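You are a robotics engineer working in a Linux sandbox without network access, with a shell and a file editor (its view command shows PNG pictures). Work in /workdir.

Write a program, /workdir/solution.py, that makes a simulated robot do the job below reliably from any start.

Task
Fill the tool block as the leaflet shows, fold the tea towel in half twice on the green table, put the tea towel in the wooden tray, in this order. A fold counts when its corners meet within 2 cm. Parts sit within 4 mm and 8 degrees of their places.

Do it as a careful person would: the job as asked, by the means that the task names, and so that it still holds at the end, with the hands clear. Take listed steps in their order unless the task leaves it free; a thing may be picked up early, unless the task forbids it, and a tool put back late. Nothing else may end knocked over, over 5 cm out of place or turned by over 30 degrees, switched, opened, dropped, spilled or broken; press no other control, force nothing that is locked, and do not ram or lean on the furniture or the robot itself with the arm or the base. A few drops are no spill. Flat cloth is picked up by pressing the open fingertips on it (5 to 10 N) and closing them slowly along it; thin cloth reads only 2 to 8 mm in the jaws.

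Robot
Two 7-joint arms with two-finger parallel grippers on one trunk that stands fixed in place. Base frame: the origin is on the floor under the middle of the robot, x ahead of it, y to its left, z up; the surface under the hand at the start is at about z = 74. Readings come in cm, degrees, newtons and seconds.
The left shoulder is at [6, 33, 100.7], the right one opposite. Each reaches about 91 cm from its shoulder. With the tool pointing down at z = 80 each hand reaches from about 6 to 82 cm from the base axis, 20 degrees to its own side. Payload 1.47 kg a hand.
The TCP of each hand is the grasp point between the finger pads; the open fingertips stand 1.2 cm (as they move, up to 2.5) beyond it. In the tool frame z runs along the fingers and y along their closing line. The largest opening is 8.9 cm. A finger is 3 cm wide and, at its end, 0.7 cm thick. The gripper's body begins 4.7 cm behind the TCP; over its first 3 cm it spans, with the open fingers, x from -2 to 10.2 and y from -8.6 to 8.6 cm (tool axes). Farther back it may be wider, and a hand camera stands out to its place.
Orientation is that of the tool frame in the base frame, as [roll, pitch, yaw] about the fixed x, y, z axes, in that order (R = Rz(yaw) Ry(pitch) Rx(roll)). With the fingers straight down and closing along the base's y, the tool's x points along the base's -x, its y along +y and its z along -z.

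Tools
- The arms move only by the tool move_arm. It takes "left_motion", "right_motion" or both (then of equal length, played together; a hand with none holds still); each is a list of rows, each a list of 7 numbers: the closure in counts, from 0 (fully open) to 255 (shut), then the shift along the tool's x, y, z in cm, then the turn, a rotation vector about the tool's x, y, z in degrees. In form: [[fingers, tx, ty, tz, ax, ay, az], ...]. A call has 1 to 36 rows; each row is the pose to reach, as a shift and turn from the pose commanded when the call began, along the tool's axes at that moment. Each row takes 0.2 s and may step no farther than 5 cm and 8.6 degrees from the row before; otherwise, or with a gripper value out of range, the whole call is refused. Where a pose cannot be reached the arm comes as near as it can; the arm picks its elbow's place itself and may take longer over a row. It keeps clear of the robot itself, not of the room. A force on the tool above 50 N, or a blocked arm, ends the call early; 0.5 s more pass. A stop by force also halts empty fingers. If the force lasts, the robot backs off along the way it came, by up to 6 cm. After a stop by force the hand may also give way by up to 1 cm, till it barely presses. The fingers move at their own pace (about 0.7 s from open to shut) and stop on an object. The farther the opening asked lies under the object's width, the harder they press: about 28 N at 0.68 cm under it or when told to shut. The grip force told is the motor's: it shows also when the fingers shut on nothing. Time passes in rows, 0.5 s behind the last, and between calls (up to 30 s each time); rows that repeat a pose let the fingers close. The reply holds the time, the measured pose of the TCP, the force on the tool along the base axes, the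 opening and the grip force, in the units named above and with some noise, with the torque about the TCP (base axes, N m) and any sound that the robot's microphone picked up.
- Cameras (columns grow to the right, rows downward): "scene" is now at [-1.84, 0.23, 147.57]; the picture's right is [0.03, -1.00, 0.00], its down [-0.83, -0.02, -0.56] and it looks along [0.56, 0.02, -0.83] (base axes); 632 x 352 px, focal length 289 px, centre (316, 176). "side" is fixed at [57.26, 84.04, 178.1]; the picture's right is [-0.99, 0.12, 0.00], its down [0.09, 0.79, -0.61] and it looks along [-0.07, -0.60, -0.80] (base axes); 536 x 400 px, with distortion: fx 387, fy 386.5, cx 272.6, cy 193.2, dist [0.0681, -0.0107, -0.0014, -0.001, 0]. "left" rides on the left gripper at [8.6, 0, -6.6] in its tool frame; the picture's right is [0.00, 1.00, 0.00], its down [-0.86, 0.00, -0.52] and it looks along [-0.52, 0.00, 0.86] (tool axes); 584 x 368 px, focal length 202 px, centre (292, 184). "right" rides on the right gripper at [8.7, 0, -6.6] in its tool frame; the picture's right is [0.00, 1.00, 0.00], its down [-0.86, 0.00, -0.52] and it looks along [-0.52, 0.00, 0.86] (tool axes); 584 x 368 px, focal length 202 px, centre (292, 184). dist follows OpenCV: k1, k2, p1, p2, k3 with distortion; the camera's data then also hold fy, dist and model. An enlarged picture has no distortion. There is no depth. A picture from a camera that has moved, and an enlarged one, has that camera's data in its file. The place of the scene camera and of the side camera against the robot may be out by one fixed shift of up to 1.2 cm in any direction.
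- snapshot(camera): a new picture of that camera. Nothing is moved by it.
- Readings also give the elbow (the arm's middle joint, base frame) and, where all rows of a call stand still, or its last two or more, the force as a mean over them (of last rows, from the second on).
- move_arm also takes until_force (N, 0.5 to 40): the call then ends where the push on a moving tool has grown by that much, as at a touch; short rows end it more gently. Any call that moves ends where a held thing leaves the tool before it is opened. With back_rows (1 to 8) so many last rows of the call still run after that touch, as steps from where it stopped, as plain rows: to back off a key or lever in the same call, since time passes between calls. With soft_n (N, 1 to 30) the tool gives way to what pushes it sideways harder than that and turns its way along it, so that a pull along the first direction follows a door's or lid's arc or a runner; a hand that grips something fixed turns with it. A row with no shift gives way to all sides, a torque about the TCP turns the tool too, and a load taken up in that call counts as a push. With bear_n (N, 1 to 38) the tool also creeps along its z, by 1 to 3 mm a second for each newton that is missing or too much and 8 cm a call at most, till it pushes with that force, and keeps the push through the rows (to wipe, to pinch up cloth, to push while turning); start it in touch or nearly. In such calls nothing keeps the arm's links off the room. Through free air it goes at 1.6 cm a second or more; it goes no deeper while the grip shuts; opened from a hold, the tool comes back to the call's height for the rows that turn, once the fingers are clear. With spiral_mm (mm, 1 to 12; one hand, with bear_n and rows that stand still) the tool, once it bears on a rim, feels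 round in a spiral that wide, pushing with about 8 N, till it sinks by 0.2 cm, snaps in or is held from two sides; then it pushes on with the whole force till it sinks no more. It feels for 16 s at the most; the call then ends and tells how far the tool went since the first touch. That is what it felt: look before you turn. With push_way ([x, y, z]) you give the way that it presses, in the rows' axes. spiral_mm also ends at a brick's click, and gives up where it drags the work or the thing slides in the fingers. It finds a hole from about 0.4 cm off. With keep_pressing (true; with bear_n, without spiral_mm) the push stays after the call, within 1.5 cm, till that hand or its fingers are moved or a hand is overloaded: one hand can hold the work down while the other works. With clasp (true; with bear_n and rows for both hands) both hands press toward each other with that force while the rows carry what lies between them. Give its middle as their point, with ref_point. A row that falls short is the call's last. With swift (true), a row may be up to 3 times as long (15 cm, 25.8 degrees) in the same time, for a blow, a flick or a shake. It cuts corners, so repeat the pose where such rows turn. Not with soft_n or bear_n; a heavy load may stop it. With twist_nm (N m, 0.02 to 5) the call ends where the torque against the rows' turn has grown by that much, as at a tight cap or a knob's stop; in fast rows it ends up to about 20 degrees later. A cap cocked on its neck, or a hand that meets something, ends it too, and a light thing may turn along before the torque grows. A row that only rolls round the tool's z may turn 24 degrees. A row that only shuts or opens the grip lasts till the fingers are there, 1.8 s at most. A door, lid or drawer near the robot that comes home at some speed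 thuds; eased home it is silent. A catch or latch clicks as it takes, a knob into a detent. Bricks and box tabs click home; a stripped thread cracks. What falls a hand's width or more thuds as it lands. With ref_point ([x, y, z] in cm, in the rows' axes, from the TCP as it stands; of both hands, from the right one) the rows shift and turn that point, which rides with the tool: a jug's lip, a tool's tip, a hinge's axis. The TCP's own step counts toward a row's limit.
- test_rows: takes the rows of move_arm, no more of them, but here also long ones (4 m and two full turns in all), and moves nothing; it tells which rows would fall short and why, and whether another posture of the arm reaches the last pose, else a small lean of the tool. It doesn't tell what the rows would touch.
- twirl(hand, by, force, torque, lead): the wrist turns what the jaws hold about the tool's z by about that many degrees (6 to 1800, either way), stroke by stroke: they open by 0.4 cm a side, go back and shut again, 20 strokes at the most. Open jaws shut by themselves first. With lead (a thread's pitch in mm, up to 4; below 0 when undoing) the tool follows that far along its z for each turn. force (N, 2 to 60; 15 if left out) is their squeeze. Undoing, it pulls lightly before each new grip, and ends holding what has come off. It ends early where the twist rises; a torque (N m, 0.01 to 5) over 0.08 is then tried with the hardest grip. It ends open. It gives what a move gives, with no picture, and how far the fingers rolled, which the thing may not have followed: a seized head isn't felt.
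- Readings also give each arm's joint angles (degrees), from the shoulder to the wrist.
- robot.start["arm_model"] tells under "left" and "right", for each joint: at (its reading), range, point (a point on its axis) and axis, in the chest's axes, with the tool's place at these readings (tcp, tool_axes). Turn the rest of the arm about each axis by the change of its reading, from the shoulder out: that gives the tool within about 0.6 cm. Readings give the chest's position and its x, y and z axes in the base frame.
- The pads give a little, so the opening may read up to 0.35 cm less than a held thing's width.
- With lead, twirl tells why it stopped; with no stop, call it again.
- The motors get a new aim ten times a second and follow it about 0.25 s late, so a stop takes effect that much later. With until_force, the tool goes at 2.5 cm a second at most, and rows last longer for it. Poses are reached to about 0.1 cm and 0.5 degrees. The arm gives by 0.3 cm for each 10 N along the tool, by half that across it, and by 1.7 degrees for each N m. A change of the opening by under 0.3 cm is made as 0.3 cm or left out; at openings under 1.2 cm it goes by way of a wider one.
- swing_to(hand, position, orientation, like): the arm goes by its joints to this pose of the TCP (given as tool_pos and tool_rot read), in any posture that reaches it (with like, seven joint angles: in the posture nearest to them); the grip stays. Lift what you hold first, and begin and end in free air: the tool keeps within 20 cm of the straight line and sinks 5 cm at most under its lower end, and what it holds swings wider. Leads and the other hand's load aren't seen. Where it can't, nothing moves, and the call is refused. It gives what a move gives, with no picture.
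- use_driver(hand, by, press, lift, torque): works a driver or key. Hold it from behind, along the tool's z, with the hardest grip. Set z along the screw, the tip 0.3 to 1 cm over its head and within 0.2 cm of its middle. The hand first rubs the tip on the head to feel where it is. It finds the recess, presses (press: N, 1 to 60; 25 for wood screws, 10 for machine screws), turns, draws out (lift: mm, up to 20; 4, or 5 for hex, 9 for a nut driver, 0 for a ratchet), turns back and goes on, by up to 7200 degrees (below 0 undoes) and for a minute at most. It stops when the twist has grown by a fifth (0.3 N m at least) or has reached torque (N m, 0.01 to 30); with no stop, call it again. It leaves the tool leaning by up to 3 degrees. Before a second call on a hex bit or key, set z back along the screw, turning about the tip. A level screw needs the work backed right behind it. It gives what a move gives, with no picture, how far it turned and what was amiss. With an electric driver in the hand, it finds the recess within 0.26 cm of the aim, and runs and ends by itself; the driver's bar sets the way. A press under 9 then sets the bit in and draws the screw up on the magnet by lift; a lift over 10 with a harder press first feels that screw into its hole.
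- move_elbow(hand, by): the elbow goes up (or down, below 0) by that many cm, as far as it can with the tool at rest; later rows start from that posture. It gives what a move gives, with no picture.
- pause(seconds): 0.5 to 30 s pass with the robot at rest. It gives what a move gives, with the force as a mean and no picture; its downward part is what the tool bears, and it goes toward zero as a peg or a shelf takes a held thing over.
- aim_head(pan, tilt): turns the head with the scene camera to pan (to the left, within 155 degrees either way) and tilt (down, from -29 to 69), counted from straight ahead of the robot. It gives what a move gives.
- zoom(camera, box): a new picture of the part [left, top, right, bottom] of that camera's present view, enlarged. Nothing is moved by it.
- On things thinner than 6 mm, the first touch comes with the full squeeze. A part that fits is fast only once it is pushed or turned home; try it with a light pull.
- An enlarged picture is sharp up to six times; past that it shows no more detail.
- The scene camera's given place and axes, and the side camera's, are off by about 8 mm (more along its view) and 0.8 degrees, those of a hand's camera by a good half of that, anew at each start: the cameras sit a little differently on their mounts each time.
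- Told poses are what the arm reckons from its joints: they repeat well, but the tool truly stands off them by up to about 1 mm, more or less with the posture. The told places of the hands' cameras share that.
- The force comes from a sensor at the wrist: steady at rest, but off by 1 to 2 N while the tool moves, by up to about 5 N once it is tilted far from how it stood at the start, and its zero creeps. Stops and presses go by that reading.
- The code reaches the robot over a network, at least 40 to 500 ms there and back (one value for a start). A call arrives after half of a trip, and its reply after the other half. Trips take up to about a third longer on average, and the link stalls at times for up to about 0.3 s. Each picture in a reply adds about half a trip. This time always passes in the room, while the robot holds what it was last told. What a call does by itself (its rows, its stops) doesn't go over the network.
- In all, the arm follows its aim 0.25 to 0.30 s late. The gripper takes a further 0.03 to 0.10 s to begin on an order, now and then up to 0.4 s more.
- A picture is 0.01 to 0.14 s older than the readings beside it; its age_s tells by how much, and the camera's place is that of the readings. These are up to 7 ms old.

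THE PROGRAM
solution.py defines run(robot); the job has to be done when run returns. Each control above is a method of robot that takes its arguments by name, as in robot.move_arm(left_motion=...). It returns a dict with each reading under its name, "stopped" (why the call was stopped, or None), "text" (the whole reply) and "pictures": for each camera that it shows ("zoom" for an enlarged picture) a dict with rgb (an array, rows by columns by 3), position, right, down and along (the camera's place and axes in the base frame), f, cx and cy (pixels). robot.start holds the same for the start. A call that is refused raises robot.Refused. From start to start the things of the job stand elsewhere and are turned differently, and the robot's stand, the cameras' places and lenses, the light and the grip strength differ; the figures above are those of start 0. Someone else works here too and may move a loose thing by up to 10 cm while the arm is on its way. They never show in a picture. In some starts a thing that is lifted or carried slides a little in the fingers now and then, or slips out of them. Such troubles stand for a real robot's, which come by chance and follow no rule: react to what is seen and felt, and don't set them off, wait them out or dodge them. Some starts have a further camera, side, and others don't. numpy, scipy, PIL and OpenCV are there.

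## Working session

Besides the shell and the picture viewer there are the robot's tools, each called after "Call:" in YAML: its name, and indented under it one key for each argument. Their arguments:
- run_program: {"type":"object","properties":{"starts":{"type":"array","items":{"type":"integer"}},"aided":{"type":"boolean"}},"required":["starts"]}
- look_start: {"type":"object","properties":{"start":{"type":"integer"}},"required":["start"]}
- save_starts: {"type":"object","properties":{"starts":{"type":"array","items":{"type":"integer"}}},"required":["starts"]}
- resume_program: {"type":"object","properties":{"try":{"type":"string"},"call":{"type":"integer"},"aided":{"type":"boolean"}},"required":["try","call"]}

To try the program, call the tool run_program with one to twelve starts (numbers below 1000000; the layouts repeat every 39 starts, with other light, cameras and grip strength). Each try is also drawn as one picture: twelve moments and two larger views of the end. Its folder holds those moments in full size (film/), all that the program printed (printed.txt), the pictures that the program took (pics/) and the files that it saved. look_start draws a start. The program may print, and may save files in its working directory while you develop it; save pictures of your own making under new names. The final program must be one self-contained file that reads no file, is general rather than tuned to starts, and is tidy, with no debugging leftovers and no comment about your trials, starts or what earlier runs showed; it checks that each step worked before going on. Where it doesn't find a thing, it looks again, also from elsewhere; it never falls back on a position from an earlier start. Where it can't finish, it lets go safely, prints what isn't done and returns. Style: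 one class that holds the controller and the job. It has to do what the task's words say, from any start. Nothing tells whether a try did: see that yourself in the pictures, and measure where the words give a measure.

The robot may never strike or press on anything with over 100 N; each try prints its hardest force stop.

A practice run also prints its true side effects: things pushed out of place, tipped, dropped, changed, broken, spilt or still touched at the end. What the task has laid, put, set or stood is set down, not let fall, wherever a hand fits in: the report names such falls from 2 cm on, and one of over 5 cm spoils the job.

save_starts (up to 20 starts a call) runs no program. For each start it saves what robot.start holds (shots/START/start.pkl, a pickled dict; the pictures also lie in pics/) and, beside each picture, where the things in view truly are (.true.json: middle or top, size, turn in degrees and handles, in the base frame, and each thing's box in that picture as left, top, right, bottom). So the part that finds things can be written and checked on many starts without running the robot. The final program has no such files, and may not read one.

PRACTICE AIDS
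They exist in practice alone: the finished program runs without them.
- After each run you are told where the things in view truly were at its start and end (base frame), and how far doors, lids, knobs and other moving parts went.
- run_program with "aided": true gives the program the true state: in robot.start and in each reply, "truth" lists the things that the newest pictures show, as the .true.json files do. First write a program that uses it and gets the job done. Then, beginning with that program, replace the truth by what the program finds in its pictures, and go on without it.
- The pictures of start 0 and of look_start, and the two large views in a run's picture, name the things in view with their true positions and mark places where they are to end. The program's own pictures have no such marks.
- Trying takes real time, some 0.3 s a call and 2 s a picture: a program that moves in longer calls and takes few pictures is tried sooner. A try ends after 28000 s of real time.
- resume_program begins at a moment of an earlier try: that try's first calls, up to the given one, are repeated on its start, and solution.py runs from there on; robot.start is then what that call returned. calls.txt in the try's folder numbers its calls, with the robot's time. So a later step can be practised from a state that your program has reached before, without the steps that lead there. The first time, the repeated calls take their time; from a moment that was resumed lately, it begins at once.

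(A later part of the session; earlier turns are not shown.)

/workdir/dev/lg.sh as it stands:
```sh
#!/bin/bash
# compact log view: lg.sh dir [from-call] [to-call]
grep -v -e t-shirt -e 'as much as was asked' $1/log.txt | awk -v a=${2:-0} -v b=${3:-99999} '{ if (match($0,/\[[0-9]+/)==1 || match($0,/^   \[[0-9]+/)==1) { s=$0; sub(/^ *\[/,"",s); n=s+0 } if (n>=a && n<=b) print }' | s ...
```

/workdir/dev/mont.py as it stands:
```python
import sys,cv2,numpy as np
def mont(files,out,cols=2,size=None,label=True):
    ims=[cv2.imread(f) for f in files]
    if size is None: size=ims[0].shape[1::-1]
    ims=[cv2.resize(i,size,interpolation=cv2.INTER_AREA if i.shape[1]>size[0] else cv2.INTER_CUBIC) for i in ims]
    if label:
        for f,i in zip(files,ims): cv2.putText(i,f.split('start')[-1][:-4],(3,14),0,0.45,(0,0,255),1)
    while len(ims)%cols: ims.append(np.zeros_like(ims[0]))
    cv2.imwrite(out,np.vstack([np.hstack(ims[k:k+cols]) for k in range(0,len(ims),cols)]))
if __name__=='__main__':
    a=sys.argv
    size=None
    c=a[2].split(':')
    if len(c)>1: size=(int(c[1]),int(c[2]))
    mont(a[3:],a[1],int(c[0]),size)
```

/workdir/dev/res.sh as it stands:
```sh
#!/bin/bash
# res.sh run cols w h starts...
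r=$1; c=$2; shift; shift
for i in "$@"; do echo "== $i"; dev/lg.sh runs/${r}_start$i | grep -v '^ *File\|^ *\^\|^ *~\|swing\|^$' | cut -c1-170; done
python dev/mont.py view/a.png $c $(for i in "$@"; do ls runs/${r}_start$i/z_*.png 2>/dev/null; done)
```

Call:
run_program:
  starts: [0,1,3,4,10,11]
  aided: true

```text
start 0: the program ran to its end; ended at 156 s after 50 calls; force stops 0; side effects: none; picture: runs/016_start0/film.png
truly, at the start (base frame, cm): tool block middle [59.5, 33.7, 76.0], turned 89.0 degrees; little spade middle [41.1, 30.8, 74.7], turned -174.0 degrees; little rake middle [29.5, 25.2, 74.7], turned -180.0 degrees; little tamper middle [45.3, 33.1, 74.7], turned -180.0 degrees; little brush middle [35.3, 31.6, 74.7], turned 179.0 degrees; little dibber middle [50.7, 32.6, 74.7], turned 167.0 degrees; gravel vial middle [66.4, 6.8, 77.0], turned 146.0 degrees; sand vial middle [83.0, -2.7, 77.0], turned 166.0 degrees; charcoal vial middle [67.6, -9.2, 77.0], turned -148.0 degrees; chalk vial middle [84.6, 5.7, 77.0], turned 20.0 degrees; bark vial middle [64.5, 16.8, 77.0], turned -86.0 degrees; tea towel middle [42.8, -4.6, 74.1], its own corners [[28.8, -25.6, 74.1], [56.9, -24.7, 74.1], [56.2, 15.5, 74.1], [28.1, 14.7, 74.1]], 100% lying open; green table top [66.5, 0.0, 74.0], turned 90.0 degrees; wooden tray top [58.4, -40.9, 74.5], turned 70.0 degrees; wooden tray middle [58.4, -40.9, 75.4], turned -110.0 degrees
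truly, at the end (base frame, cm): tool block middle [59.5, 33.7, 76.0], turned 89.0 degrees; little spade middle [41.1, 30.8, 74.7], turned -174.0 degrees; little rake middle [29.5, 25.2, 74.7], turned -180.0 degrees; little tamper middle [45.3, 33.1, 74.7], turned -180.0 degrees; little brush middle [35.3, 31.6, 74.7], turned 179.0 degrees; little dibber middle [50.7, 32.6, 74.7], turned 167.0 degrees; gravel vial middle [66.4, 6.8, 77.0], turned 146.0 degrees; sand vial middle [83.0, -2.7, 77.0], turned 166.0 degrees; charcoal vial middle [67.6, -9.2, 77.0], turned -148.0 degrees; chalk vial middle [84.6, 5.7, 77.0], turned 20.0 degrees; bark vial middle [64.5, 16.8, 77.0], turned -86.0 degrees; tea towel middle [39.1, -15.8, 74.4], its own corners [[32.3, -25.1, 74.1], [32.2, -24.5, 74.3], [32.6, -25.5, 74.4], [32.4, -25.3, 75.2]], 26% lying open; green table top [66.5, 0.0, 74.0], turned 90.0 degrees; wooden tray top [58.4, -40.9, 74.5], turned 70.0 degrees

start 1: the program ran to its end; ended at 106 s after 32 calls; force stops 0; side effects: none; picture: runs/016_start1/film.png
truly, at the start (base frame, cm): tool block middle [61.5, 37.5, 76.0], turned -90.0 degrees; little spade middle [40.7, 29.3, 74.7], turned 171.0 degrees; little rake middle [31.8, 28.1, 74.7], turned 173.0 degrees; little tamper middle [45.3, 33.1, 74.7], turned -180.0 degrees; little brush middle [36.1, 31.4, 74.7], turned -180.0 degrees; little dibber middle [50.0, 26.7, 74.7], turned 167.0 degrees; gravel vial middle [78.3, -8.0, 77.0], turned -59.0 degrees; sand vial middle [63.2, -1.7, 77.0], turned -170.0 degrees; charcoal vial middle [73.3, -16.1, 77.0], turned 92.0 degrees; chalk vial middle [69.7, 6.3, 77.0], turned 8.0 degrees; bark vial middle [69.9, -1.0, 77.0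], turned 100.0 degrees; tea towel middle [43.7, -1.8, 74.1], its own corners [[27.3, -21.0, 74.1], [55.3, -23.5, 74.1], [59.4, 16.6, 74.1], [31.4, 19.1, 74.1]], 100% lying open; green table top [66.5, 0.0, 74.0], turned 90.0 degrees; wooden tray top [46.1, -38.9, 74.5], turned 99.0 degrees; wooden tray middle [46.1, -38.9, 75.4], turned -81.0 degrees; tool block leaflet middle [78.3, 31.2, 87.3], turned -90.0 degrees
truly, at the end (base frame, cm): tool block middle [61.5, 37.5, 76.0], turned -90.0 degrees; little spade middle [40.7, 29.3, 74.7], turned 171.0 degrees; little rake middle [31.8, 28.1, 74.7], turned 173.0 degrees; little tamper middle [45.3, 33.1, 74.7], turned -180.0 degrees; little brush middle [36.1, 31.4, 74.7], turned -180.0 degrees; little dibber middle [50.0, 26.7, 74.7], turned 167.0 degrees; gravel vial middle [78.3, -8.0, 77.0], turned -59.0 degrees; sand vial middle [63.2, -1.7, 77.0], turned -170.0 degrees; charcoal vial middle [73.3, -16.1, 77.0], turned 92.0 degrees; chalk vial middle [69.7, 6.3, 77.0], turned 8.0 degrees; bark vial middle [69.9, -1.0, 77.0], turned 100.0 degrees; tea towel middle [41.8, -0.1, 74.3], its own corners [[32.8, -19.5, 74.5], [32.8, -18.6, 75.1], [37.0, 17.5, 74.8], [37.3, 20.2, 74.8]], 51% lying open; green table top [66.5, 0.0, 74.0], turned 90.0 degrees; wooden tray top [46.1, -38.9, 74.5], turned 99.0 degrees; tool block leaflet middle [78.3, 31.2, 87.3], turned -90.0 degrees

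start 3: the program ran to its end; ended at 124 s after 40 calls; force stops 0; side effects: none; picture: runs/016_start3/film.png
truly, at the start (base frame, cm): tool block middle [58.9, 38.8, 76.0], turned 89.0 degrees; little spade middle [39.8, 30.2, 74.7], turned 179.0 degrees; little rake middle [29.9, 28.4, 74.7], turned 175.0 degrees; little tamper middle [44.9, 25.0, 74.7], turned 173.0 degrees; little brush middle [35.4, 26.5, 74.7], turned -177.0 degrees; little dibber middle [50.7, 29.0, 74.7], turned -172.0 degrees; gravel vial middle [62.2, 1.9, 77.0], turned -78.0 degrees; sand vial middle [67.8, -1.5, 77.0], turned -147.0 degrees; charcoal vial middle [82.6, -4.1, 77.0], turned -131.0 degrees; chalk vial middle [67.8, 6.8, 77.0], turned 26.0 degrees; bark vial middle [77.4, -16.6, 77.0], turned 26.0 degrees; tea towel middle [45.1, -10.2, 74.1], its own corners [[30.1, -30.5, 74.1], [58.3, -30.9, 74.1], [59.4, 9.3, 74.1], [31.3, 9.7, 74.1]], 100% lying open; green table top [66.5, -5.0, 74.0], turned 90.0 degrees; wooden tray top [57.0, -43.2, 74.5], turned 79.0 degrees
truly, at the end (base frame, cm): tool block middle [58.9, 38.8, 76.0], turned 89.0 degrees; little spade middle [39.8, 30.2, 74.7], turned 179.0 degrees; little rake middle [29.9, 28.4, 74.7], turned 175.0 degrees; little tamper middle [44.9, 25.0, 74.7], turned 173.0 degrees; little brush middle [35.4, 26.5, 74.7], turned -177.0 degrees; little dibber middle [50.7, 29.0, 74.7], turned -172.0 degrees; gravel vial middle [62.2, 1.9, 77.0], turned -78.0 degrees; sand vial middle [67.8, -1.5, 77.0], turned -147.0 degrees; charcoal vial middle [82.6, -4.1, 77.0], turned -131.0 degrees; chalk vial middle [67.8, 6.8, 77.0], turned 26.0 degrees; bark vial middle [77.4, -16.6, 77.0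], turned 26.0 degrees; tea towel middle [38.7, -22.4, 74.6], its own corners [[32.0, -30.5, 74.1], [31.7, -29.5, 74.2], [30.0, -30.4, 74.1], [31.4, -33.2, 74.1]], 29% lying open; green table top [66.5, -5.0, 74.0], turned 90.0 degrees; wooden tray top [57.0, -43.2, 74.5], turned 79.0 degrees; wooden tray middle [57.0, -43.2, 75.4], turned -101.0 degrees

start 4: the program ran to its end; ended at 108 s after 34 calls; force stops 0; side effects: none; picture: runs/016_start4/film.png
truly, at the start (base frame, cm): tool block middle [54.5, 37.8, 76.0], turned 87.0 degrees; little spade middle [34.8, 27.3, 74.7], turned -178.0 degrees; little rake middle [26.6, 23.7, 74.7], turned 172.0 degrees; little tamper middle [40.1, 21.5, 74.7], turned -173.0 degrees; little brush middle [31.1, 26.4, 74.7], turned -180.0 degrees; little dibber middle [45.2, 22.4, 74.7], turned -173.0 degrees; gravel vial middle [67.9, 1.4, 77.0], turned -177.0 degrees; sand vial middle [57.4, -9.7, 77.0], turned -55.0 degrees; charcoal vial middle [62.7, -11.6, 77.0], turned -173.0 degrees; chalk vial middle [59.9, 7.2, 77.0], turned 33.0 degrees; bark vial middle [61.5, -2.4, 77.0], turned -97.0 degrees; tea towel middle [37.3, -9.1, 74.1], its own corners [[23.1, -30.0, 74.1], [51.3, -29.3, 74.1], [50.8, 10.9, 74.1], [22.7, 10.3, 74.1]], 100% lying open; green table top [61.5, -5.0, 74.0], turned 90.0 degrees; wooden tray top [39.9, -47.5, 74.5], turned 107.0 degrees; tool block leaflet middle [76.2, 30.0, 87.3], turned -85.0 degrees; wooden tray middle [39.9, -47.5, 75.4], turned -73.0 degrees
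truly, at the end (base frame, cm): tool block middle [54.5, 37.8, 76.0], turned 87.0 degrees; little spade middle [34.8, 27.3, 74.7], turned -178.0 degrees; little rake middle [26.6, 23.7, 74.7], turned 172.0 degrees; little tamper middle [40.1, 21.5, 74.7], turned -173.0 degrees; little brush middle [31.1, 26.4, 74.7], turned -180.0 degrees; little dibber middle [45.2, 22.4, 74.7], turned -173.0 degrees; gravel vial middle [67.9, 1.4, 77.0], turned -177.0 degrees; sand vial middle [57.4, -9.7, 77.0], turned -55.0 degrees; charcoal vial middle [62.7, -11.6, 77.0], turned -173.0 degrees; chalk vial middle [59.9, 7.2, 77.0], turned 33.0 degrees; bark vial middle [61.5, -2.4, 77.0], turned -97.0 degrees; tea towel middle [37.2, -18.1, 74.4], its own corners [[30.4, -28.6, 74.1], [30.5, -28.0, 74.5], [31.0, -27.9, 74.6], [30.9, -26.1, 75.2]], 28% lying open; green table top [61.5, -5.0, 74.0], turned 90.0 degrees; wooden tray top [39.9, -47.5, 74.5], turned 107.0 degrees; wooden tray middle [39.9, -47.5, 75.4], turned -73.0 degrees

start 10: the program ran to its end; ended at 116 s after 36 calls; force stops 0; side effects: none; picture: runs/016_start10/film.png
truly, at the start (base frame, cm): tool block middle [58.4, 25.4, 76.0], turned -86.0 degrees; little spade middle [40.5, 24.9, 74.7], turned -175.0 degrees; little rake middle [30.4, 25.9, 74.7], turned -173.0 degrees; little tamper middle [45.3, 23.1, 74.7], turned -180.0 degrees; little brush middle [35.7, 23.7, 74.7], turned -178.0 degrees; little dibber middle [49.5, 17.4, 74.7], turned -171.0 degrees; gravel vial middle [61.7, -5.4, 77.0], turned -170.0 degrees; sand vial middle [76.2, -5.6, 77.0], turned -76.0 degrees; charcoal vial middle [79.6, -18.9, 77.0], turned -17.0 degrees; chalk vial middle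 [73.9, -18.1, 77.0], turned -21.0 degrees; bark vial middle [65.0, 5.0, 77.0], turned -136.0 degrees; tea towel middle [42.8, -14.1, 74.1], its own corners [[27.4, -34.1, 74.1], [55.6, -35.1, 74.1], [57.5, 5.1, 74.1], [29.4, 6.1, 74.1]], 100% lying open; green table top [66.5, -10.0, 74.0], turned 90.0 degrees; wooden tray top [57.1, -48.0, 74.5], turned 105.0 degrees; tool block leaflet middle [84.9, 22.4, 87.3], turned -85.0 degrees; wooden tray middle [57.1, -48.0, 75.4], turned -75.0 degrees
truly, at the end (base frame, cm): tool block middle [58.4, 25.4, 76.0], turned -86.0 degrees; little spade middle [40.5, 24.9, 74.7], turned -175.0 degrees; little rake middle [30.4, 25.9, 74.7], turned -173.0 degrees; little tamper middle [45.3, 23.1, 74.7], turned -180.0 degrees; little brush middle [35.7, 23.7, 74.7], turned -178.0 degrees; little dibber middle [49.5, 17.4, 74.7], turned -171.0 degrees; gravel vial middle [61.7, -5.4, 77.0], turned -170.0 degrees; sand vial middle [76.2, -5.6, 77.0], turned -76.0 degrees; charcoal vial middle [79.6, -18.9, 77.0], turned -17.0 degrees; chalk vial middle [73.9, -18.1, 77.0], turned -21.0 degrees; bark vial middle [65.0, 5.0, 77.0], turned -136.0 degrees; tea towel middle [38.4, -43.0, 75.1], its own corners [[32.1, -32.3, 74.1], [32.7, -33.4, 74.1], [34.4, -34.7, 74.1], [32.7, -38.3, 74.1]], 24% lying open; green table top [66.5, -10.0, 74.0], turned 90.0 degrees; wooden tray top [57.1, -48.0, 74.5], turned 105.0 degrees; wooden tray middle [57.1, -48.0, 75.4], turned -75.0 degrees; folded yellow t-shirt middle [51.5, 66.8, 77.1], turned -89.0 degrees

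start 11: the program ran to its end; ended at 158 s after 48 calls; force stops 0; side effects: none; picture: runs/016_start11/film.png
truly, at the start (base frame, cm): tool block middle [61.7, 39.0, 76.0], turned 101.0 degrees; little spade middle [40.5, 30.6, 74.7], turned -180.0 degrees; little rake middle [30.1, 37.2, 74.7], turned -176.0 degrees; little tamper middle [44.3, 29.8, 74.7], turned -177.0 degrees; little brush middle [35.9, 29.7, 74.7], turned -179.0 degrees; little dibber middle [51.8, 31.9, 74.7], turned -177.0 degrees; gravel vial middle [64.1, 1.5, 77.0], turned -94.0 degrees; sand vial middle [65.2, -19.1, 77.0], turned -141.0 degrees; charcoal vial middle [79.8, -10.1, 77.0], turned -64.0 degrees; chalk vial middle [69.9, -1.9, 77.0], turned -22.0 degrees; bark vial middle [67.7, 16.5, 77.0], turned -131.0 degrees; tea towel middle [44.1, -1.5, 74.1], its own corners [[29.5, -22.1, 74.1], [57.6, -22.0, 74.1], [58.1, 18.2, 74.1], [29.9, 18.2, 74.1]], 100% lying open; green table top [66.5, 0.0, 74.0], turned 90.0 degrees; wooden tray top [45.1, -39.1, 74.5], turned 111.0 degrees; tool block leaflet middle [81.5, 31.7, 87.3], turned -90.0 degrees; wooden tray middle [45.1, -39.1, 75.4], turned -69.0 degrees
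truly, at the end (base frame, cm): tool block middle [61.7, 39.0, 76.0], turned 101.0 degrees; little spade middle [40.5, 30.6, 74.7], turned -180.0 degrees; little rake middle [30.1, 37.2, 74.7], turned -176.0 degrees; little tamper middle [44.3, 29.8, 74.7], turned -177.0 degrees; little brush middle [35.9, 29.7, 74.7], turned -179.0 degrees; little dibber middle [51.8, 31.9, 74.7], turned -177.0 degrees; gravel vial middle [64.1, 1.5, 77.0], turned -94.0 degrees; sand vial middle [65.2, -19.1, 77.0], turned -141.0 degrees; charcoal vial middle [79.8, -10.1, 77.0], turned -64.0 degrees; chalk vial middle [69.9, -1.9, 77.0], turned -22.0 degrees; bark vial middle [67.7, 16.5, 77.0], turned -131.0 degrees; tea towel middle [39.0, -13.6, 74.5], its own corners [[32.4, -22.8, 74.1], [32.7, -22.5, 74.3], [32.1, -22.8, 74.4], [31.9, -23.3, 75.1]], 27% lying open; green table top [66.5, 0.0, 74.0], turned 90.0 degrees; wooden tray top [45.1, -39.1, 74.5], turned 111.0 degrees; tool block leaflet middle [81.5, 31.7, 87.3], turned -90.0 degrees
```

```bash
cd /workdir; dev/res.sh 016 6:290:210 0 1 3 4 10 11
```

```text
== 0
(1, .6, 1.0, 6, 4, 5)
[13] fold1 32 -26 (1.6 1.3 1.6) (-.1 -.1 1.0) top 1.9
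[22] fold2 32 -24 (0.7 1.1 1.4) (0.4 .9 1.9) (0.5 1.5 1.6) top 2.4
[27] hang dz -.03 tq -.32 w 1.09 .99 f .0 32 -24 (0.0 .7 .4) (0.1 .2 .6) (0.3 .4 1.1) top 2.2
[32] laid 32 -24 (0.0 .7 .4) (0.1 .2 .6) (0.3 .4 1.1) top 2.2
[38] hang dz .31 tq .17 w .89 .82 f .1 32 -25 (0.0 .7 .3) (0.2 .0 .5) (0.3 .2 1.1) top 2.3
 [39] stopped: stopped in row 10 (right hand): the arm was blocked (forearm on something outside); the commanded pose is now the measured one
 [41] stopped: stopped in row 9 (right hand): the arm was blocked (forearm on something outside); the commanded pose is now the measured one
 [42] stopped: stopped in row 3 (right hand): the arm was blocked (forearm on something outside); the commanded pose is now the measured one
[42] laid 32 -25 (0.0 .7 .3) (0.2 .0 .5) (0.3 .2 1.1) top 2.3
 [46] stopped: stopped in row 5 (right hand): the held thing left the tool; the commanded pose is now the measured one
[46] hang dz -.00 tq -.22 w 1.16 .99 f .0 32 -25 (-.1 .6 .2) (0.3 -.4 .3) (0.1 -.2 1.1) top 2.3
[50] laid 32 -25 (-.1 .6 .2) (0.3 -.4 .3) (0.1 -.2 1.1) top 2.3
[50] END real 386 cpu 1
== 1
(1, .5, 0, 6, 4, 5)
[11] fold1 32 -22 (0.5 .7 1.3) (0.0 .1 1.0) top 1.8
[20] fold2 32 -20 (0.1 .8 .2) (-.2 .1 .3) (0.1 1.3 1.0) top 4.0
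[25] hang dz -.01 tq -.19 w 1.18 1.1 f 27.1 33 -20 (0.1 .6 .5) (2.1 17.7 20.3) (2.7 17.6 20.7) top 23.0
[30] laid 33 -20 (0.0 .9 .6) (4.2 37.0 .3) (4.5 39.7 .3) top 2.9
[32] END real 354 cpu 1
== 3
(1, .7, .8, 4.5, 4, 5)
[11] fold1 32 -31 (1.1 1.1 1.8) (-.7 -.1 1.0) top 2.0
[20] fold2 32 -29 (-.1 .9 .1) (-.2 .1 .3) (0.9 -.3 1.0) top 2.6
 [25] stopped: stopped in row 4 (right hand): the held thing left the tool; the commanded pose is now the measured one
[25] hang dz .01 tq -.27 w .92 .71 f .0 32 -29 (-.3 .9 .1) (-.3 .2 .3) (0.6 -.5 1.1) top 2.5
[30] laid 32 -29 (-.3 .9 .1) (-.3 .2 .3) (0.6 -.5 1.1) top 2.5
 [36] stopped: stopped in row 8 (right hand): the held thing left the tool; the commanded pose is now the measured one
[36] hang dz .37 tq .19 w 1.24 .77 f .1 32 -30 (-.3 1.0 .1) (-2.0 .1 .0) (-.6 -2.7 .0) top 2.9
 [37] stopped: stopped in row 20 (right hand): the arm was blocked (forearm on something outside); the commanded pose is now the measured one
 [39] stopped: stopped in row 5 (right hand): the arm was blocked (forearm on something outside); the commanded pose is now the measured one
[40] laid 32 -30 (-.3 1.0 .1) (-2.0 .1 .0) (-.6 -2.7 .0) top 2.9
[40] END real 382 cpu 1
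== 4
(0, .6, 1.0, 6.9, 4, 5)
[13] fold1 30 -30 (1.2 .6 1.8) (-.2 .1 1.2) top 1.9
[22] fold2 30 -28 (0.1 .6 .2) (0.1 .0 .4) (0.4 1.1 1.1) top 2.3
 [27] stopped: stopped in row 6 (right hand): the held thing left the tool; the commanded pose is now the measured one
[27] hang dz -.06 tq .24 w 1.1 .95 f .0 30 -29 (0.1 .6 .4) (0.6 .7 .5) (0.5 2.5 1.1) top 2.9
[32] laid 30 -29 (0.1 .6 .4) (0.6 .7 .5) (0.5 2.5 1.1) top 2.9
[34] END real 287 cpu 1
== 10
(0, .6, 0, 6.9, 4, 5)
[13] fold1 32 -35 (0.4 .8 1.4) (0.2 .0 1.1) top 1.9
[24] fold2 33 -33 (0.0 .8 .2) (-.2 .2 .3) (-.1 1.0 1.0) top 2.4
[29] hang dz -.13 tq .17 w .71 .32 f 28.2 33 -30 (0.3 -1.8 .6) (2.0 -1.7 .5) (-.3 -2.0 3.8) top 23.0
[34] laid 32 -32 (0.6 -1.1 .0) (2.3 -2.4 .0) (0.6 -6.0 .0) top 5.4
[36] END real 402 cpu 1
== 11
(1, .6, 1.0, 6.9, 4.6, 6)
[11] fold1 32 -22 (0.9 .4 1.5) (-.3 -.1 1.2) top 1.9
[20] fold2 32 -21 (0.4 .3 .2) (-.2 -.1 .4) (0.2 .7 1.0) top 2.3
 [25] stopped: stopped in row 4 (right hand): the held thing left the tool; the commanded pose is now the measured one
[25] hang dz .00 tq -.21 w 1.09 .92 f .0 32 -21 (0.3 .4 .2) (-.3 .1 .3) (0.0 .9 2.3) top 4.0
[30] laid 32 -21 (0.3 .4 .2) (-.3 .1 .4) (-.2 .1 .9) top 2.3
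 [36] stopped: stopped in row 4 (right hand): the held thing left the tool; the commanded pose is now the measured one
[36] hang dz .31 tq .26 w 1.09 .99 f .0 32 -23 (0.3 .4 .2) (-.4 .1 .3) (-.2 .1 1.1) top 2.3
 [37] stopped: stopped in row 28 (right hand): the arm was blocked; the commanded pose is now the measured one
 [39] stopped: stopped in row 3 (right hand): the arm was blocked (forearm on something outside); the commanded pose is now the measured one
 [40] stopped: stopped in row 3 (right hand): the arm was blocked (forearm on something outside); the commanded pose is now the measured one
[40] laid 32 -23 (0.3 .4 .2) (-.4 .1 .3) (-.2 .1 1.1) top 2.3
 [44] stopped: stopped in row 4 (right hand): the held thing left the tool; the commanded pose is now the measured one
[44] hang dz -.03 tq -.25 w 1.12 .96 f .2 32 -23 (0.3 .3 .1) (-.3 -.1 .3) (-.3 .4 2.4) top 4.1
[48] laid 32 -23 (0.3 .3 .2) (-.3 .0 .3) (-.5 -.5 1.0) top 2.5
[48] END real 417 cpu 1
```

View /workdir/view/a.png

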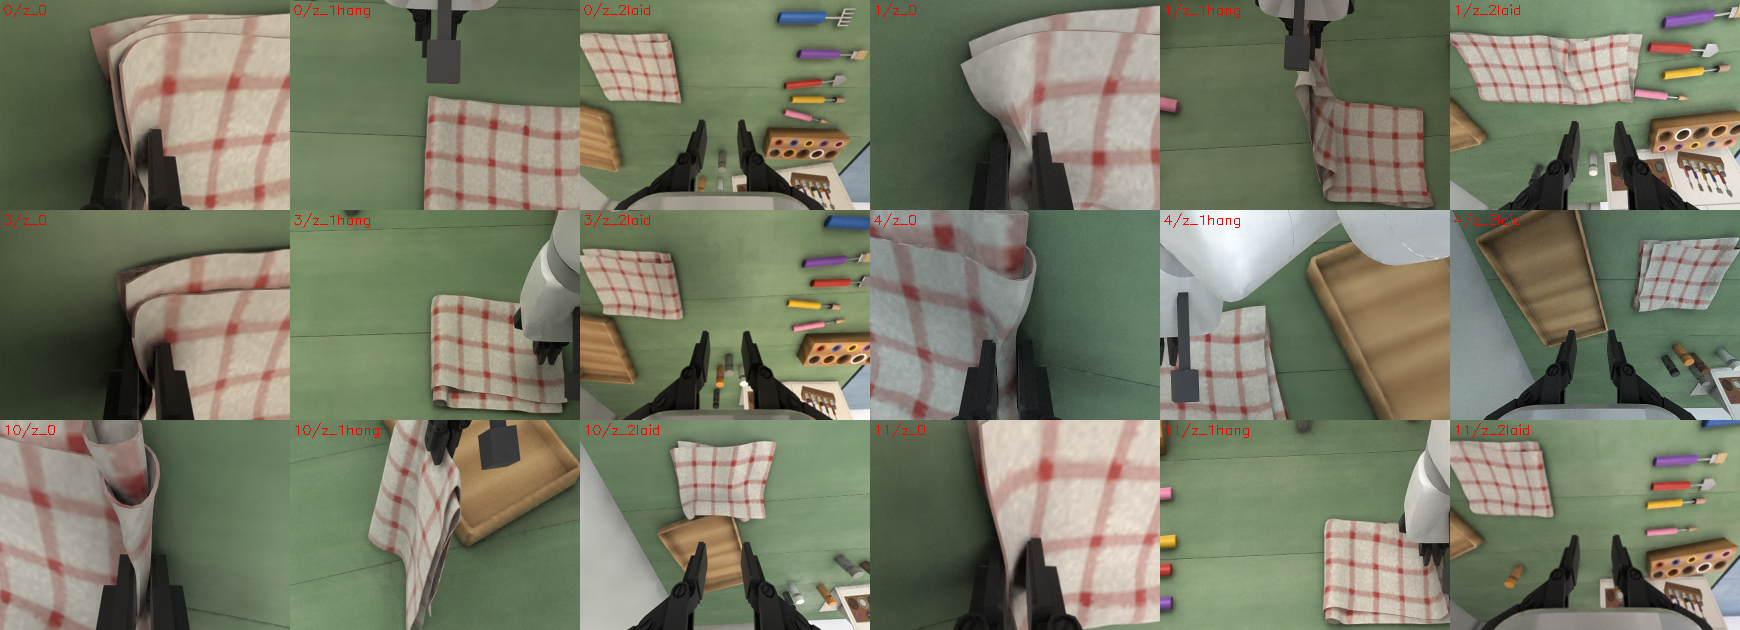

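```bash
cd /workdir && wc -l src/*.py dev/*.py && cat dev/exp_towel.py && cat dev/dbg.py && cat dev/res.sh dev/build.py
```

```text
    76 src/a_head.py
   322 src/b_geo.py
   242 src/c_find.py
   183 src/d_arm.py
   573 src/e_job.py
     4 src/z_tail.py
    49 dev/base.py
     7 dev/build.py
    31 dev/bundle.py
    39 dev/col.py
    87 dev/dbg.py
    45 dev/evalfind.py
    31 dev/exp_pinch.py
    75 dev/exp_tool.py
   118 dev/exp_towel.py
    26 dev/fing.py
    45 dev/fing2.py
    29 dev/kin.py
     1 dev/layouts.py
    76 dev/mock.py
    15 dev/mont.py
    30 dev/rec.py
    20 dev/stats.py
    17 dev/t1.py
    16 dev/t2.py
    23 dev/t3.py
    25 dev/t4.py
    19 dev/v1.py
    16 dev/v2.py
    19 dev/v3.py
    15 dev/v4.py
    12 dev/x_lim.py
  2286 total
def layout(s):
    T = s.robot.T
    return int(np.argmin(np.linalg.norm(CENTRES - (T['tea towel']['centre'][:2] + T['tool block']['centre'][:2]), axis=1)))
def truth_setup(s):
    t = s.robot.T; tb = t['green table_top']['top']
    s.remember('near edge', tb[0] - 39, 1); s.remember('right edge', tb[1] - 59, 1)
    B = t['tool block']; s.remember('block', np.array([*B['centre'][:2], B['yaw'], 0]), 1)
    W = t['wooden tray_top']; s.remember('tray', np.array([*W['top'][:2], W['yaw'] + 90]), 1)
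def corners(s): return np.array(s.robot.T['tea towel']['own_corners'])
def show(s, tag):
    c = corners(s); d = c - c[0]
    s.say(tag, f'{c[0][0]:.0f} {c[0][1]:.0f}', ' '.join(f'({p[0]:.1f} {p[1]:.1f} {p[2]:.1f})' for p in ((d[1], c[2] - c[3]) if tag == 'fold1' else d[1:])), 'top', round(s.robot.T['tea towel']['top_z'] - 74, 1))
def shot(s, tag, half=90):
    raw = s.robot.start['pictures']['scene']
    pic = Record(origin=np.array(raw['position']), axes=np.array([raw['right'], raw['down'], raw['along']]), f=raw['f'], centre=np.array([raw['cx'], raw['cy']]))
    u, v = project(pic, s.mid)
    r = s.robot.zoom(camera='scene', box=[int(u - half), int(v - half * .557), int(u + half), int(v + half * .557)])['pictures']['zoom']
    cv2.imwrite(f'z_{tag}.png', r['rgb'][..., ::-1])
def hshot(s, hand, tag):
    cv2.imwrite(f'z_{tag}.png', s.robot.snapshot(camera=hand)['pictures'][hand]['rgb'][..., ::-1])
def together(s, ways, step=3.0, **options):
    paths = {h: [s.pose(h)] for h in ways}
    for poses in zip(*ways.values()):
        n = max(len(between(paths[h][-1], p, step, 6.5)) for h, p in zip(ways, poses))
        for h, p in zip(ways, poses): paths[h] += between(paths[h][-1], p, 0, 0, n)
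    n = len(next(iter(paths.values())))
    for first in range(1, n, 34):
        if s.send({h: p[first:first + 34] + p[first:first + 34][-1:] for h, p in paths.items()}, **options): return s.reading['stopped']
def tip_pose(tip, axes, w=0.0): return tip - axes[:, 2] * fingertip(w), axes
def pinch(s, hands, w, slide, force=7, rows=12):
    s.send({h: [s.pose(h)] * 6 for h in hands}, bear_n=force)
    0 and s.say(' pressed', *[f"{(s.pose(h)[0][2] - fingertip(w) - 74):.2f} {s.reading[h + '_ft_force']}" for h in hands])
    for h in hands: s.opening[h] = np.r_[np.linspace(w, 0, rows + 1)[1:], 0, 0]
    s.send({h: [shifted(s.pose(h), slide * (w - o) / 2) for o in s.opening[h]] for h in hands}, bear_n=force)
def release(s, hands, u, opening, down, reach):
    for h in hands: s.opening[h] = np.linspace(1.5, opening, 5)
    s.send({h: [s.pose(h)] * 5 for h in hands})
    together(s, {h: [shifted(s.pose(h), 0.5 * u - down * Z), shifted(s.pose(h), reach * u - down * Z)] for h in hands}, 0.7)
    together(s, {h: [shifted(s.pose(h), 14 * Z)] for h in hands}, 3.0)
def carry(s, ends, u, radius, drop, sweep):
    start = {h: s.pose(h) for h in ends}
    def way(h):
        a = start[h][0] * (1, 1, 0) + TABLE * Z
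        return [tip_pose(a + (ends[h] - a) * t + z * Z, start[h][1]) for t, z in ((0.05, 3), (0.25, radius * .75), (0.5, radius), (0.72, radius * .8), (0.92, drop + 2), (1, drop))]
    w0 = [s.width(h) for h in ends]
    stop = together(s, {h: way(h) for h in ends}, 1.5)
    release(s, ends, u, 4, drop - sweep, 7)
def fold1(s, drop, sweep, pat, e=4, w=5, short=4):
    NR, FR, FL, NL = corners(s) * (1, 1, 0) + TABLE * Z
    u = unit(NR + NL - FR - FL); v = unit(FL + NL - FR - NR); yaw = heading(-u)
    src = {'left': FL - 2.2 * v, 'right': FR + 2.2 * v}
    R = {'left': hand_axes(yaw + 90), 'right': hand_axes(yaw - 90)}
    if s.pose('right')[0][1] > FR[1] + 8: s.park('right')
    for h in HANDS:
        s.opening[h] = w
        tip = src[h] + u * (e - w / 2)
        s.travel(h, tip_pose(tip + 8 * Z, R[h], w), [tip_pose(tip, R[h], w), tip_pose(tip + 26 * u + Z, R[h])])
    together(s, {h: [tip_pose(src[h] + u * (e - w / 2) + 0.6 * Z, R[h], w)] for h in HANDS}, 2.0)
    pinch(s, HANDS, w, 0 * u)
    drag = np.clip(31 - NR[0], 0, 6)
    together(s, {h: [shifted(s.pose(h), 0.8 * Z - drag * u)] for h in HANDS}, 1.0)
    NR, _, _, NL = corners(s) * (1, 1, 0) + TABLE * Z
    carry(s, {'left': NL - 2.2 * v - short * u, 'right': NR + 1.6 * v - (short - .7) * u}, u, 10, drop, sweep)
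    show(s, 'fold1')
    if pat:
        for h in HANDS: s.opening[h] = 0.0
        spot = {'left': NL - 1.5 * v - 0.9 * u, 'right': NR + 1.5 * v - 0.9 * u}
        together(s, {h: [tip_pose(spot[h] - 2 * u + 4 * Z, R[h]), tip_pose(spot[h] - u + 1.2 * Z, R[h]), tip_pose(spot[h] + .6 * Z, R[h])] for h in HANDS}, 2.0)
        s.send({h: [s.pose(h)] * 8 for h in HANDS}, bear_n=pat)
        together(s, {h: [shifted(s.pose(h), 14 * Z)] for h in HANDS}, 3.0)
        show(s, 'fold1')
    s.park('left')
def fold2(s, e, w, tilt, across, drop, sweep):
    c = corners(s) * (1, 1, 0) + TABLE * Z
    A, B = (c[2] + c[3]) / 2, (c[0] + c[1]) / 2
    u = unit(B - A); v = np.cross(Z, u); h = 'right'
    R = turn(v, -tilt) @ hand_axes(heading(v))
    tip = A + v * across + u * (e - w / 2)
    s.opening[h] = w
    s.travel(h, tip_pose(tip + 6 * Z, R, w), [tip_pose(tip, R, w), tip_pose(tip + 38 * u + Z, R)])
    s.move(h, [tip_pose(tip + 0.9 * Z, R, w)], 3.0)
    pinch(s, [h], w, 0 * u)
    c = corners(s) * (1, 1, 0) + TABLE * Z
    carry(s, {h: (c[0] + c[1]) / 2 + v * across - e * u}, u, 15, drop, sweep)
    show(s, 'fold2')
    return u, v, B
def scoop_pose(mid, u, R, gap, delta):
    tilt = min(np.degrees(np.arcsin(min(delta / (gap + 0.7), 1))), 15)
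    axes = turn(np.cross(Z, u), -tilt) @ R
    return tip_pose(mid + Z * (gap / 2 + 0.7) * np.sin(np.radians(tilt)), axes, gap)
def flip(s, n, u, v, corner_end, delta, grip, across, e, w, force=7):
    h = 'right'; c = (corners(s) * (1, 1, 0) + TABLE * Z).mean(axis=0)
    d = -u if corner_end else u
    edge = c + across * v - (0 if corner_end else 20.0) * u
    R = hand_axes(heading(v)); mid = edge + d * (e - w / 2)
    s.opening[h] = w; P = scoop_pose(mid, d, R, w, delta)
    s.move(h, [shifted(P, 5 * Z), shifted(P, .5 * Z)], 3.0)
    s.send({h: [s.pose(h)] * 6}, bear_n=force); dz = s.pose(h)[0] - P[0]; tq = s.reading['right_ft_torque']
    s.opening[h] = np.r_[np.linspace(w, grip, 13)[1:], grip, grip]
    s.send({h: [shifted(scoop_pose(mid, d, R, max(o, 1.2), delta), dz) for o in s.opening[h]]}, bear_n=force); w0 = s.width(h)
    r = s.robot.zoom(camera=h, box=[192, 110, 392, 270])['pictures']['zoom'] if n == 0 else None
    if r: cv2.imwrite(f'z_0.png', r['rgb'][..., ::-1])
    L = 20 - e; far = edge + 20 * d
    together(s, {h: [tip_pose(mid + d + 4 * Z, R), tip_pose(mid + 8 * d + 12 * Z, R), tip_pose(far - d + (L + 5) * Z, R)]}, 1.5)
    show(s, f' hang dz {dz[2]:.2f} tq {tq[0]} w {w0} {s.width(h)} f {s.reading["right_gripper_force"]}')
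    if n == 0: s.mid = far + 10 * Z; shot(s, '1hang', 60)
    together(s, {h: [tip_pose(far + (L - 1.5) * Z, R), tip_pose(far + .5 * L * d + .75 * L * Z, R), tip_pose(far + .92 * L * d + 4 * Z, R), tip_pose(far + L * d + 2.0 * Z, R)]}, 1.5)
    release(s, [h], d, 4, 0.5, 6.5)
    show(s, 'laid'); c = corners(s)
    if n == 0: s.move(h, [shifted(s.pose(h), -12 * d + 3 * v)]); hshot(s, h, '2laid')
    return max(norm(a - b) for a in c for b in c) < 3
def MAIN(s):
    truth_setup(s); del s.seen['block']; i = layout(s)
    P = {0: (1, .6, 1.0, 6, 4, 5), 1: (1, .5, 0, 6, 4, 5), 3: (1, .7, .8, 4.5, 4, 5), 4: (0, .6, 1.0, 6.9, 4, 5), 10: (0, .6, 0, 6.9, 4, 5), 11: (1, .6, 1.0, 6.9, 4.6, 6)}[i]
    log(P); fold1(s, 1.2, .9, 0); u, v, B = fold2(s, 4, 5, 1, 6, 2, 1.5)
    for n in range(3):
        if not flip(s, n, u, v, *P) or not P[0]: break
        u = -u
# ---- development wrapper: logs to log.txt, compares with the truth in aided runs
import time, traceback, pickle, builtins
np.set_printoptions(precision=2, suppress=True, linewidth=220)
LOG = open('log.txt', 'w')
def log(*a):
    builtins.print(*a, file=LOG, flush=True)
def print(*a):
    log('!!', *a)
LEN = dict(red=15.2, blue=14.2, yellow=14.2, purple=14.8, pink=15.0)
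TNAME = {c: ('little ' + n if c in TOOLS else n) for c, n in NAMES.items()}
class Spy:
    def __init__(s, robot):
        s.r, s.start, s.Refused, s.n, s.T, s.t, s.npic, s.recs = robot, robot.start, robot.Refused, 0, {}, 0, 0, []
        s.take(robot.start)
    def take(s, r):
        for t in r.get('truth') or []:
            k = t['name'] + ('_top' if 'top' in t else '')
            o = s.T.get(k)
            if o and 'centre' in t and 'shirt' not in k and 'towel' not in k and norm(np.subtract(t['centre'], o['centre'])) > 1.5 and k not in s.busy:
                log(f'   [{s.n}] truth moved', k, o['centre'], '->', t['centre'], t.get('yaw'), t.get('tilt'))
            s.T[k] = t
    busy = ()
    def __getattr__(s, name):
        def call(**kw):
            s.n += 1
            r = getattr(s.r, name)(**kw)
            s.t = r.get('time_s', s.t); s.take(r)
            if r.get('pictures'): s.npic += 1
            if r.get('stopped') and 'as much as was asked' not in r['stopped']: log(f'   [{s.n}] stopped:', r['stopped'][:160])
            i = r['text'].lower().find('sound')
            if i >= 0: log(f'   [{s.n}]', r['text'][i:i + 100].replace('\n', ' '))
            return r
        return call
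class Dev(Job):
    def say(s, *a): log(f'[{s.robot.n} p{s.robot.npic} t{s.robot.t:.0f}]', *a)
    def tr(s, colour): return s.robot.T.get(TNAME[colour])
    def err(s, colour, foot, axis):
        t = s.tr(colour)
        if not t: return ''
        return f"err {foot + axis * LEN.get(colour, 6) / 2 - t['centre']} yaw {t['yaw']} tilt {t['tilt']}"
    def picture(s, hand, raw=None):
        raw = raw or s.robot.snapshot(camera=hand)['pictures'][hand]
        s.robot.recs.append(dict(n=s.robot.n, hand=hand, raw={**raw, 'rgb': cv2.imencode('.png', raw['rgb'])[1]}, reading={k: v for k, v in s.reading.items() if k not in ('pictures', 'text', 'truth', 'arm_model')},
                                 truth=dict(s.robot.T), mount=s.mount[hand], load=pickle.dumps(s.load), seen=pickle.dumps(s.seen), seated=set(s.seated)))
        return super().picture(hand, raw)
    def look_round(s):
        super().look_round()
        s.say('mounts', s.mount['left'], s.mount['right'], 'missing', s.missing())
        for c in KIND:
            if c in s.seen and s.tr(c) and norm((s.where(c)[0] + s.where(c)[1] * LEN.get(c, 6) / 2 - s.tr(c)['centre'])) > 0.6: s.say('survey', c, s.err(c, *s.where(c)))
    def pick(s, plan):
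        s.robot.busy = ()
        s.say('pick', plan.colour, plan.hand, 'aside' * plan.aside, f'yaw {plan.yaw:.0f} lean {plan.lean} open {plan.opening:.1f}')
        super().pick(plan)
        s.robot.busy = (TNAME[plan.colour],)
    def note_parts(s, pic, expected=None, **k):
        r = super().note_parts(pic, expected, **k)
        if expected in r: s.say(' hover', s.err(expected, *s.where(expected)))
        return r
    def measure_load(s, pic, hand):
        L = s.load[hand]; f, a = L.foot, upright_lean(L)
        super().measure_load(pic, hand)
        p, R = s.pose(hand)
        s.say(' load', L.foot - f, f'{upright_lean(L) - a:.1f}', s.err(L.colour, p + R @ L.foot, R @ L.axis))
    def note_block(s, pic, hand):
        r = super().note_block(pic, hand); t = s.robot.T.get('tool block')
        if s.load[hand]: s.say(' block', r, s.where('block') - [*t['centre'][:2], t['yaw'], 0] if t else s.where('block'))
        return r
    def let_go(s, hand, opening):
        L = s.load[hand]; p, R = s.pose(hand)
        if L: s.say(' let go at', p + R @ L.foot - (s.seat(L.colour) if not L.aside else 0))
        super().let_go(hand, opening)
    def is_seated(s, pic, colour):
        r = super().is_seated(pic, colour); t = s.robot.T.get('tool block')
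        s.say(' seated', r, s.err(colour, s.seat(colour), Z), f"dyaw {wrap(s.tr(colour)['yaw'] - t['yaw'], 180):.0f}" if t and colour in TOOLS else '')
        return r
    def swing(s, hand, pose, posture):
        super().swing(hand, pose, posture); s.say(' swing', hand, np.degrees(s.joints(hand)[0] - posture).round())
def run(robot):
    job = Dev(Spy(robot)); t0 = time.time()
    try:
        MAIN(job)
    except Exception:
        log(traceback.format_exc())
    job.say('END', f'real {time.time() - t0:.0f}', 'cpu', round(time.process_time()))
    pickle.dump(job.robot.recs, open('recs.pkl', 'wb'))
def MAIN(job): job.run()
#!/bin/bash
# res.sh run cols w h starts...
r=$1; c=$2; shift; shift
for i in "$@"; do echo "== $i"; dev/lg.sh runs/${r}_start$i | grep -v '^ *File\|^ *\^\|^ *~\|swing\|^$' | cut -c1-170; done
python dev/mont.py view/a.png $c $(for i in "$@"; do ls runs/${r}_start$i/z_*.png 2>/dev/null; done)
import sys,glob,os
os.chdir('/workdir')
def source(): return ''.join(open(f).read() for f in sorted(glob.glob('src/*.py')))
if __name__=='__main__':
    s=source()
    for extra in sys.argv[1:]: s+='\n\n'+(open(extra).read() if extra.endswith('.py') else extra)
    open('solution.py','w').write(s); compile(s,'solution.py','exec'); print(len(s.splitlines()),'lines')
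```

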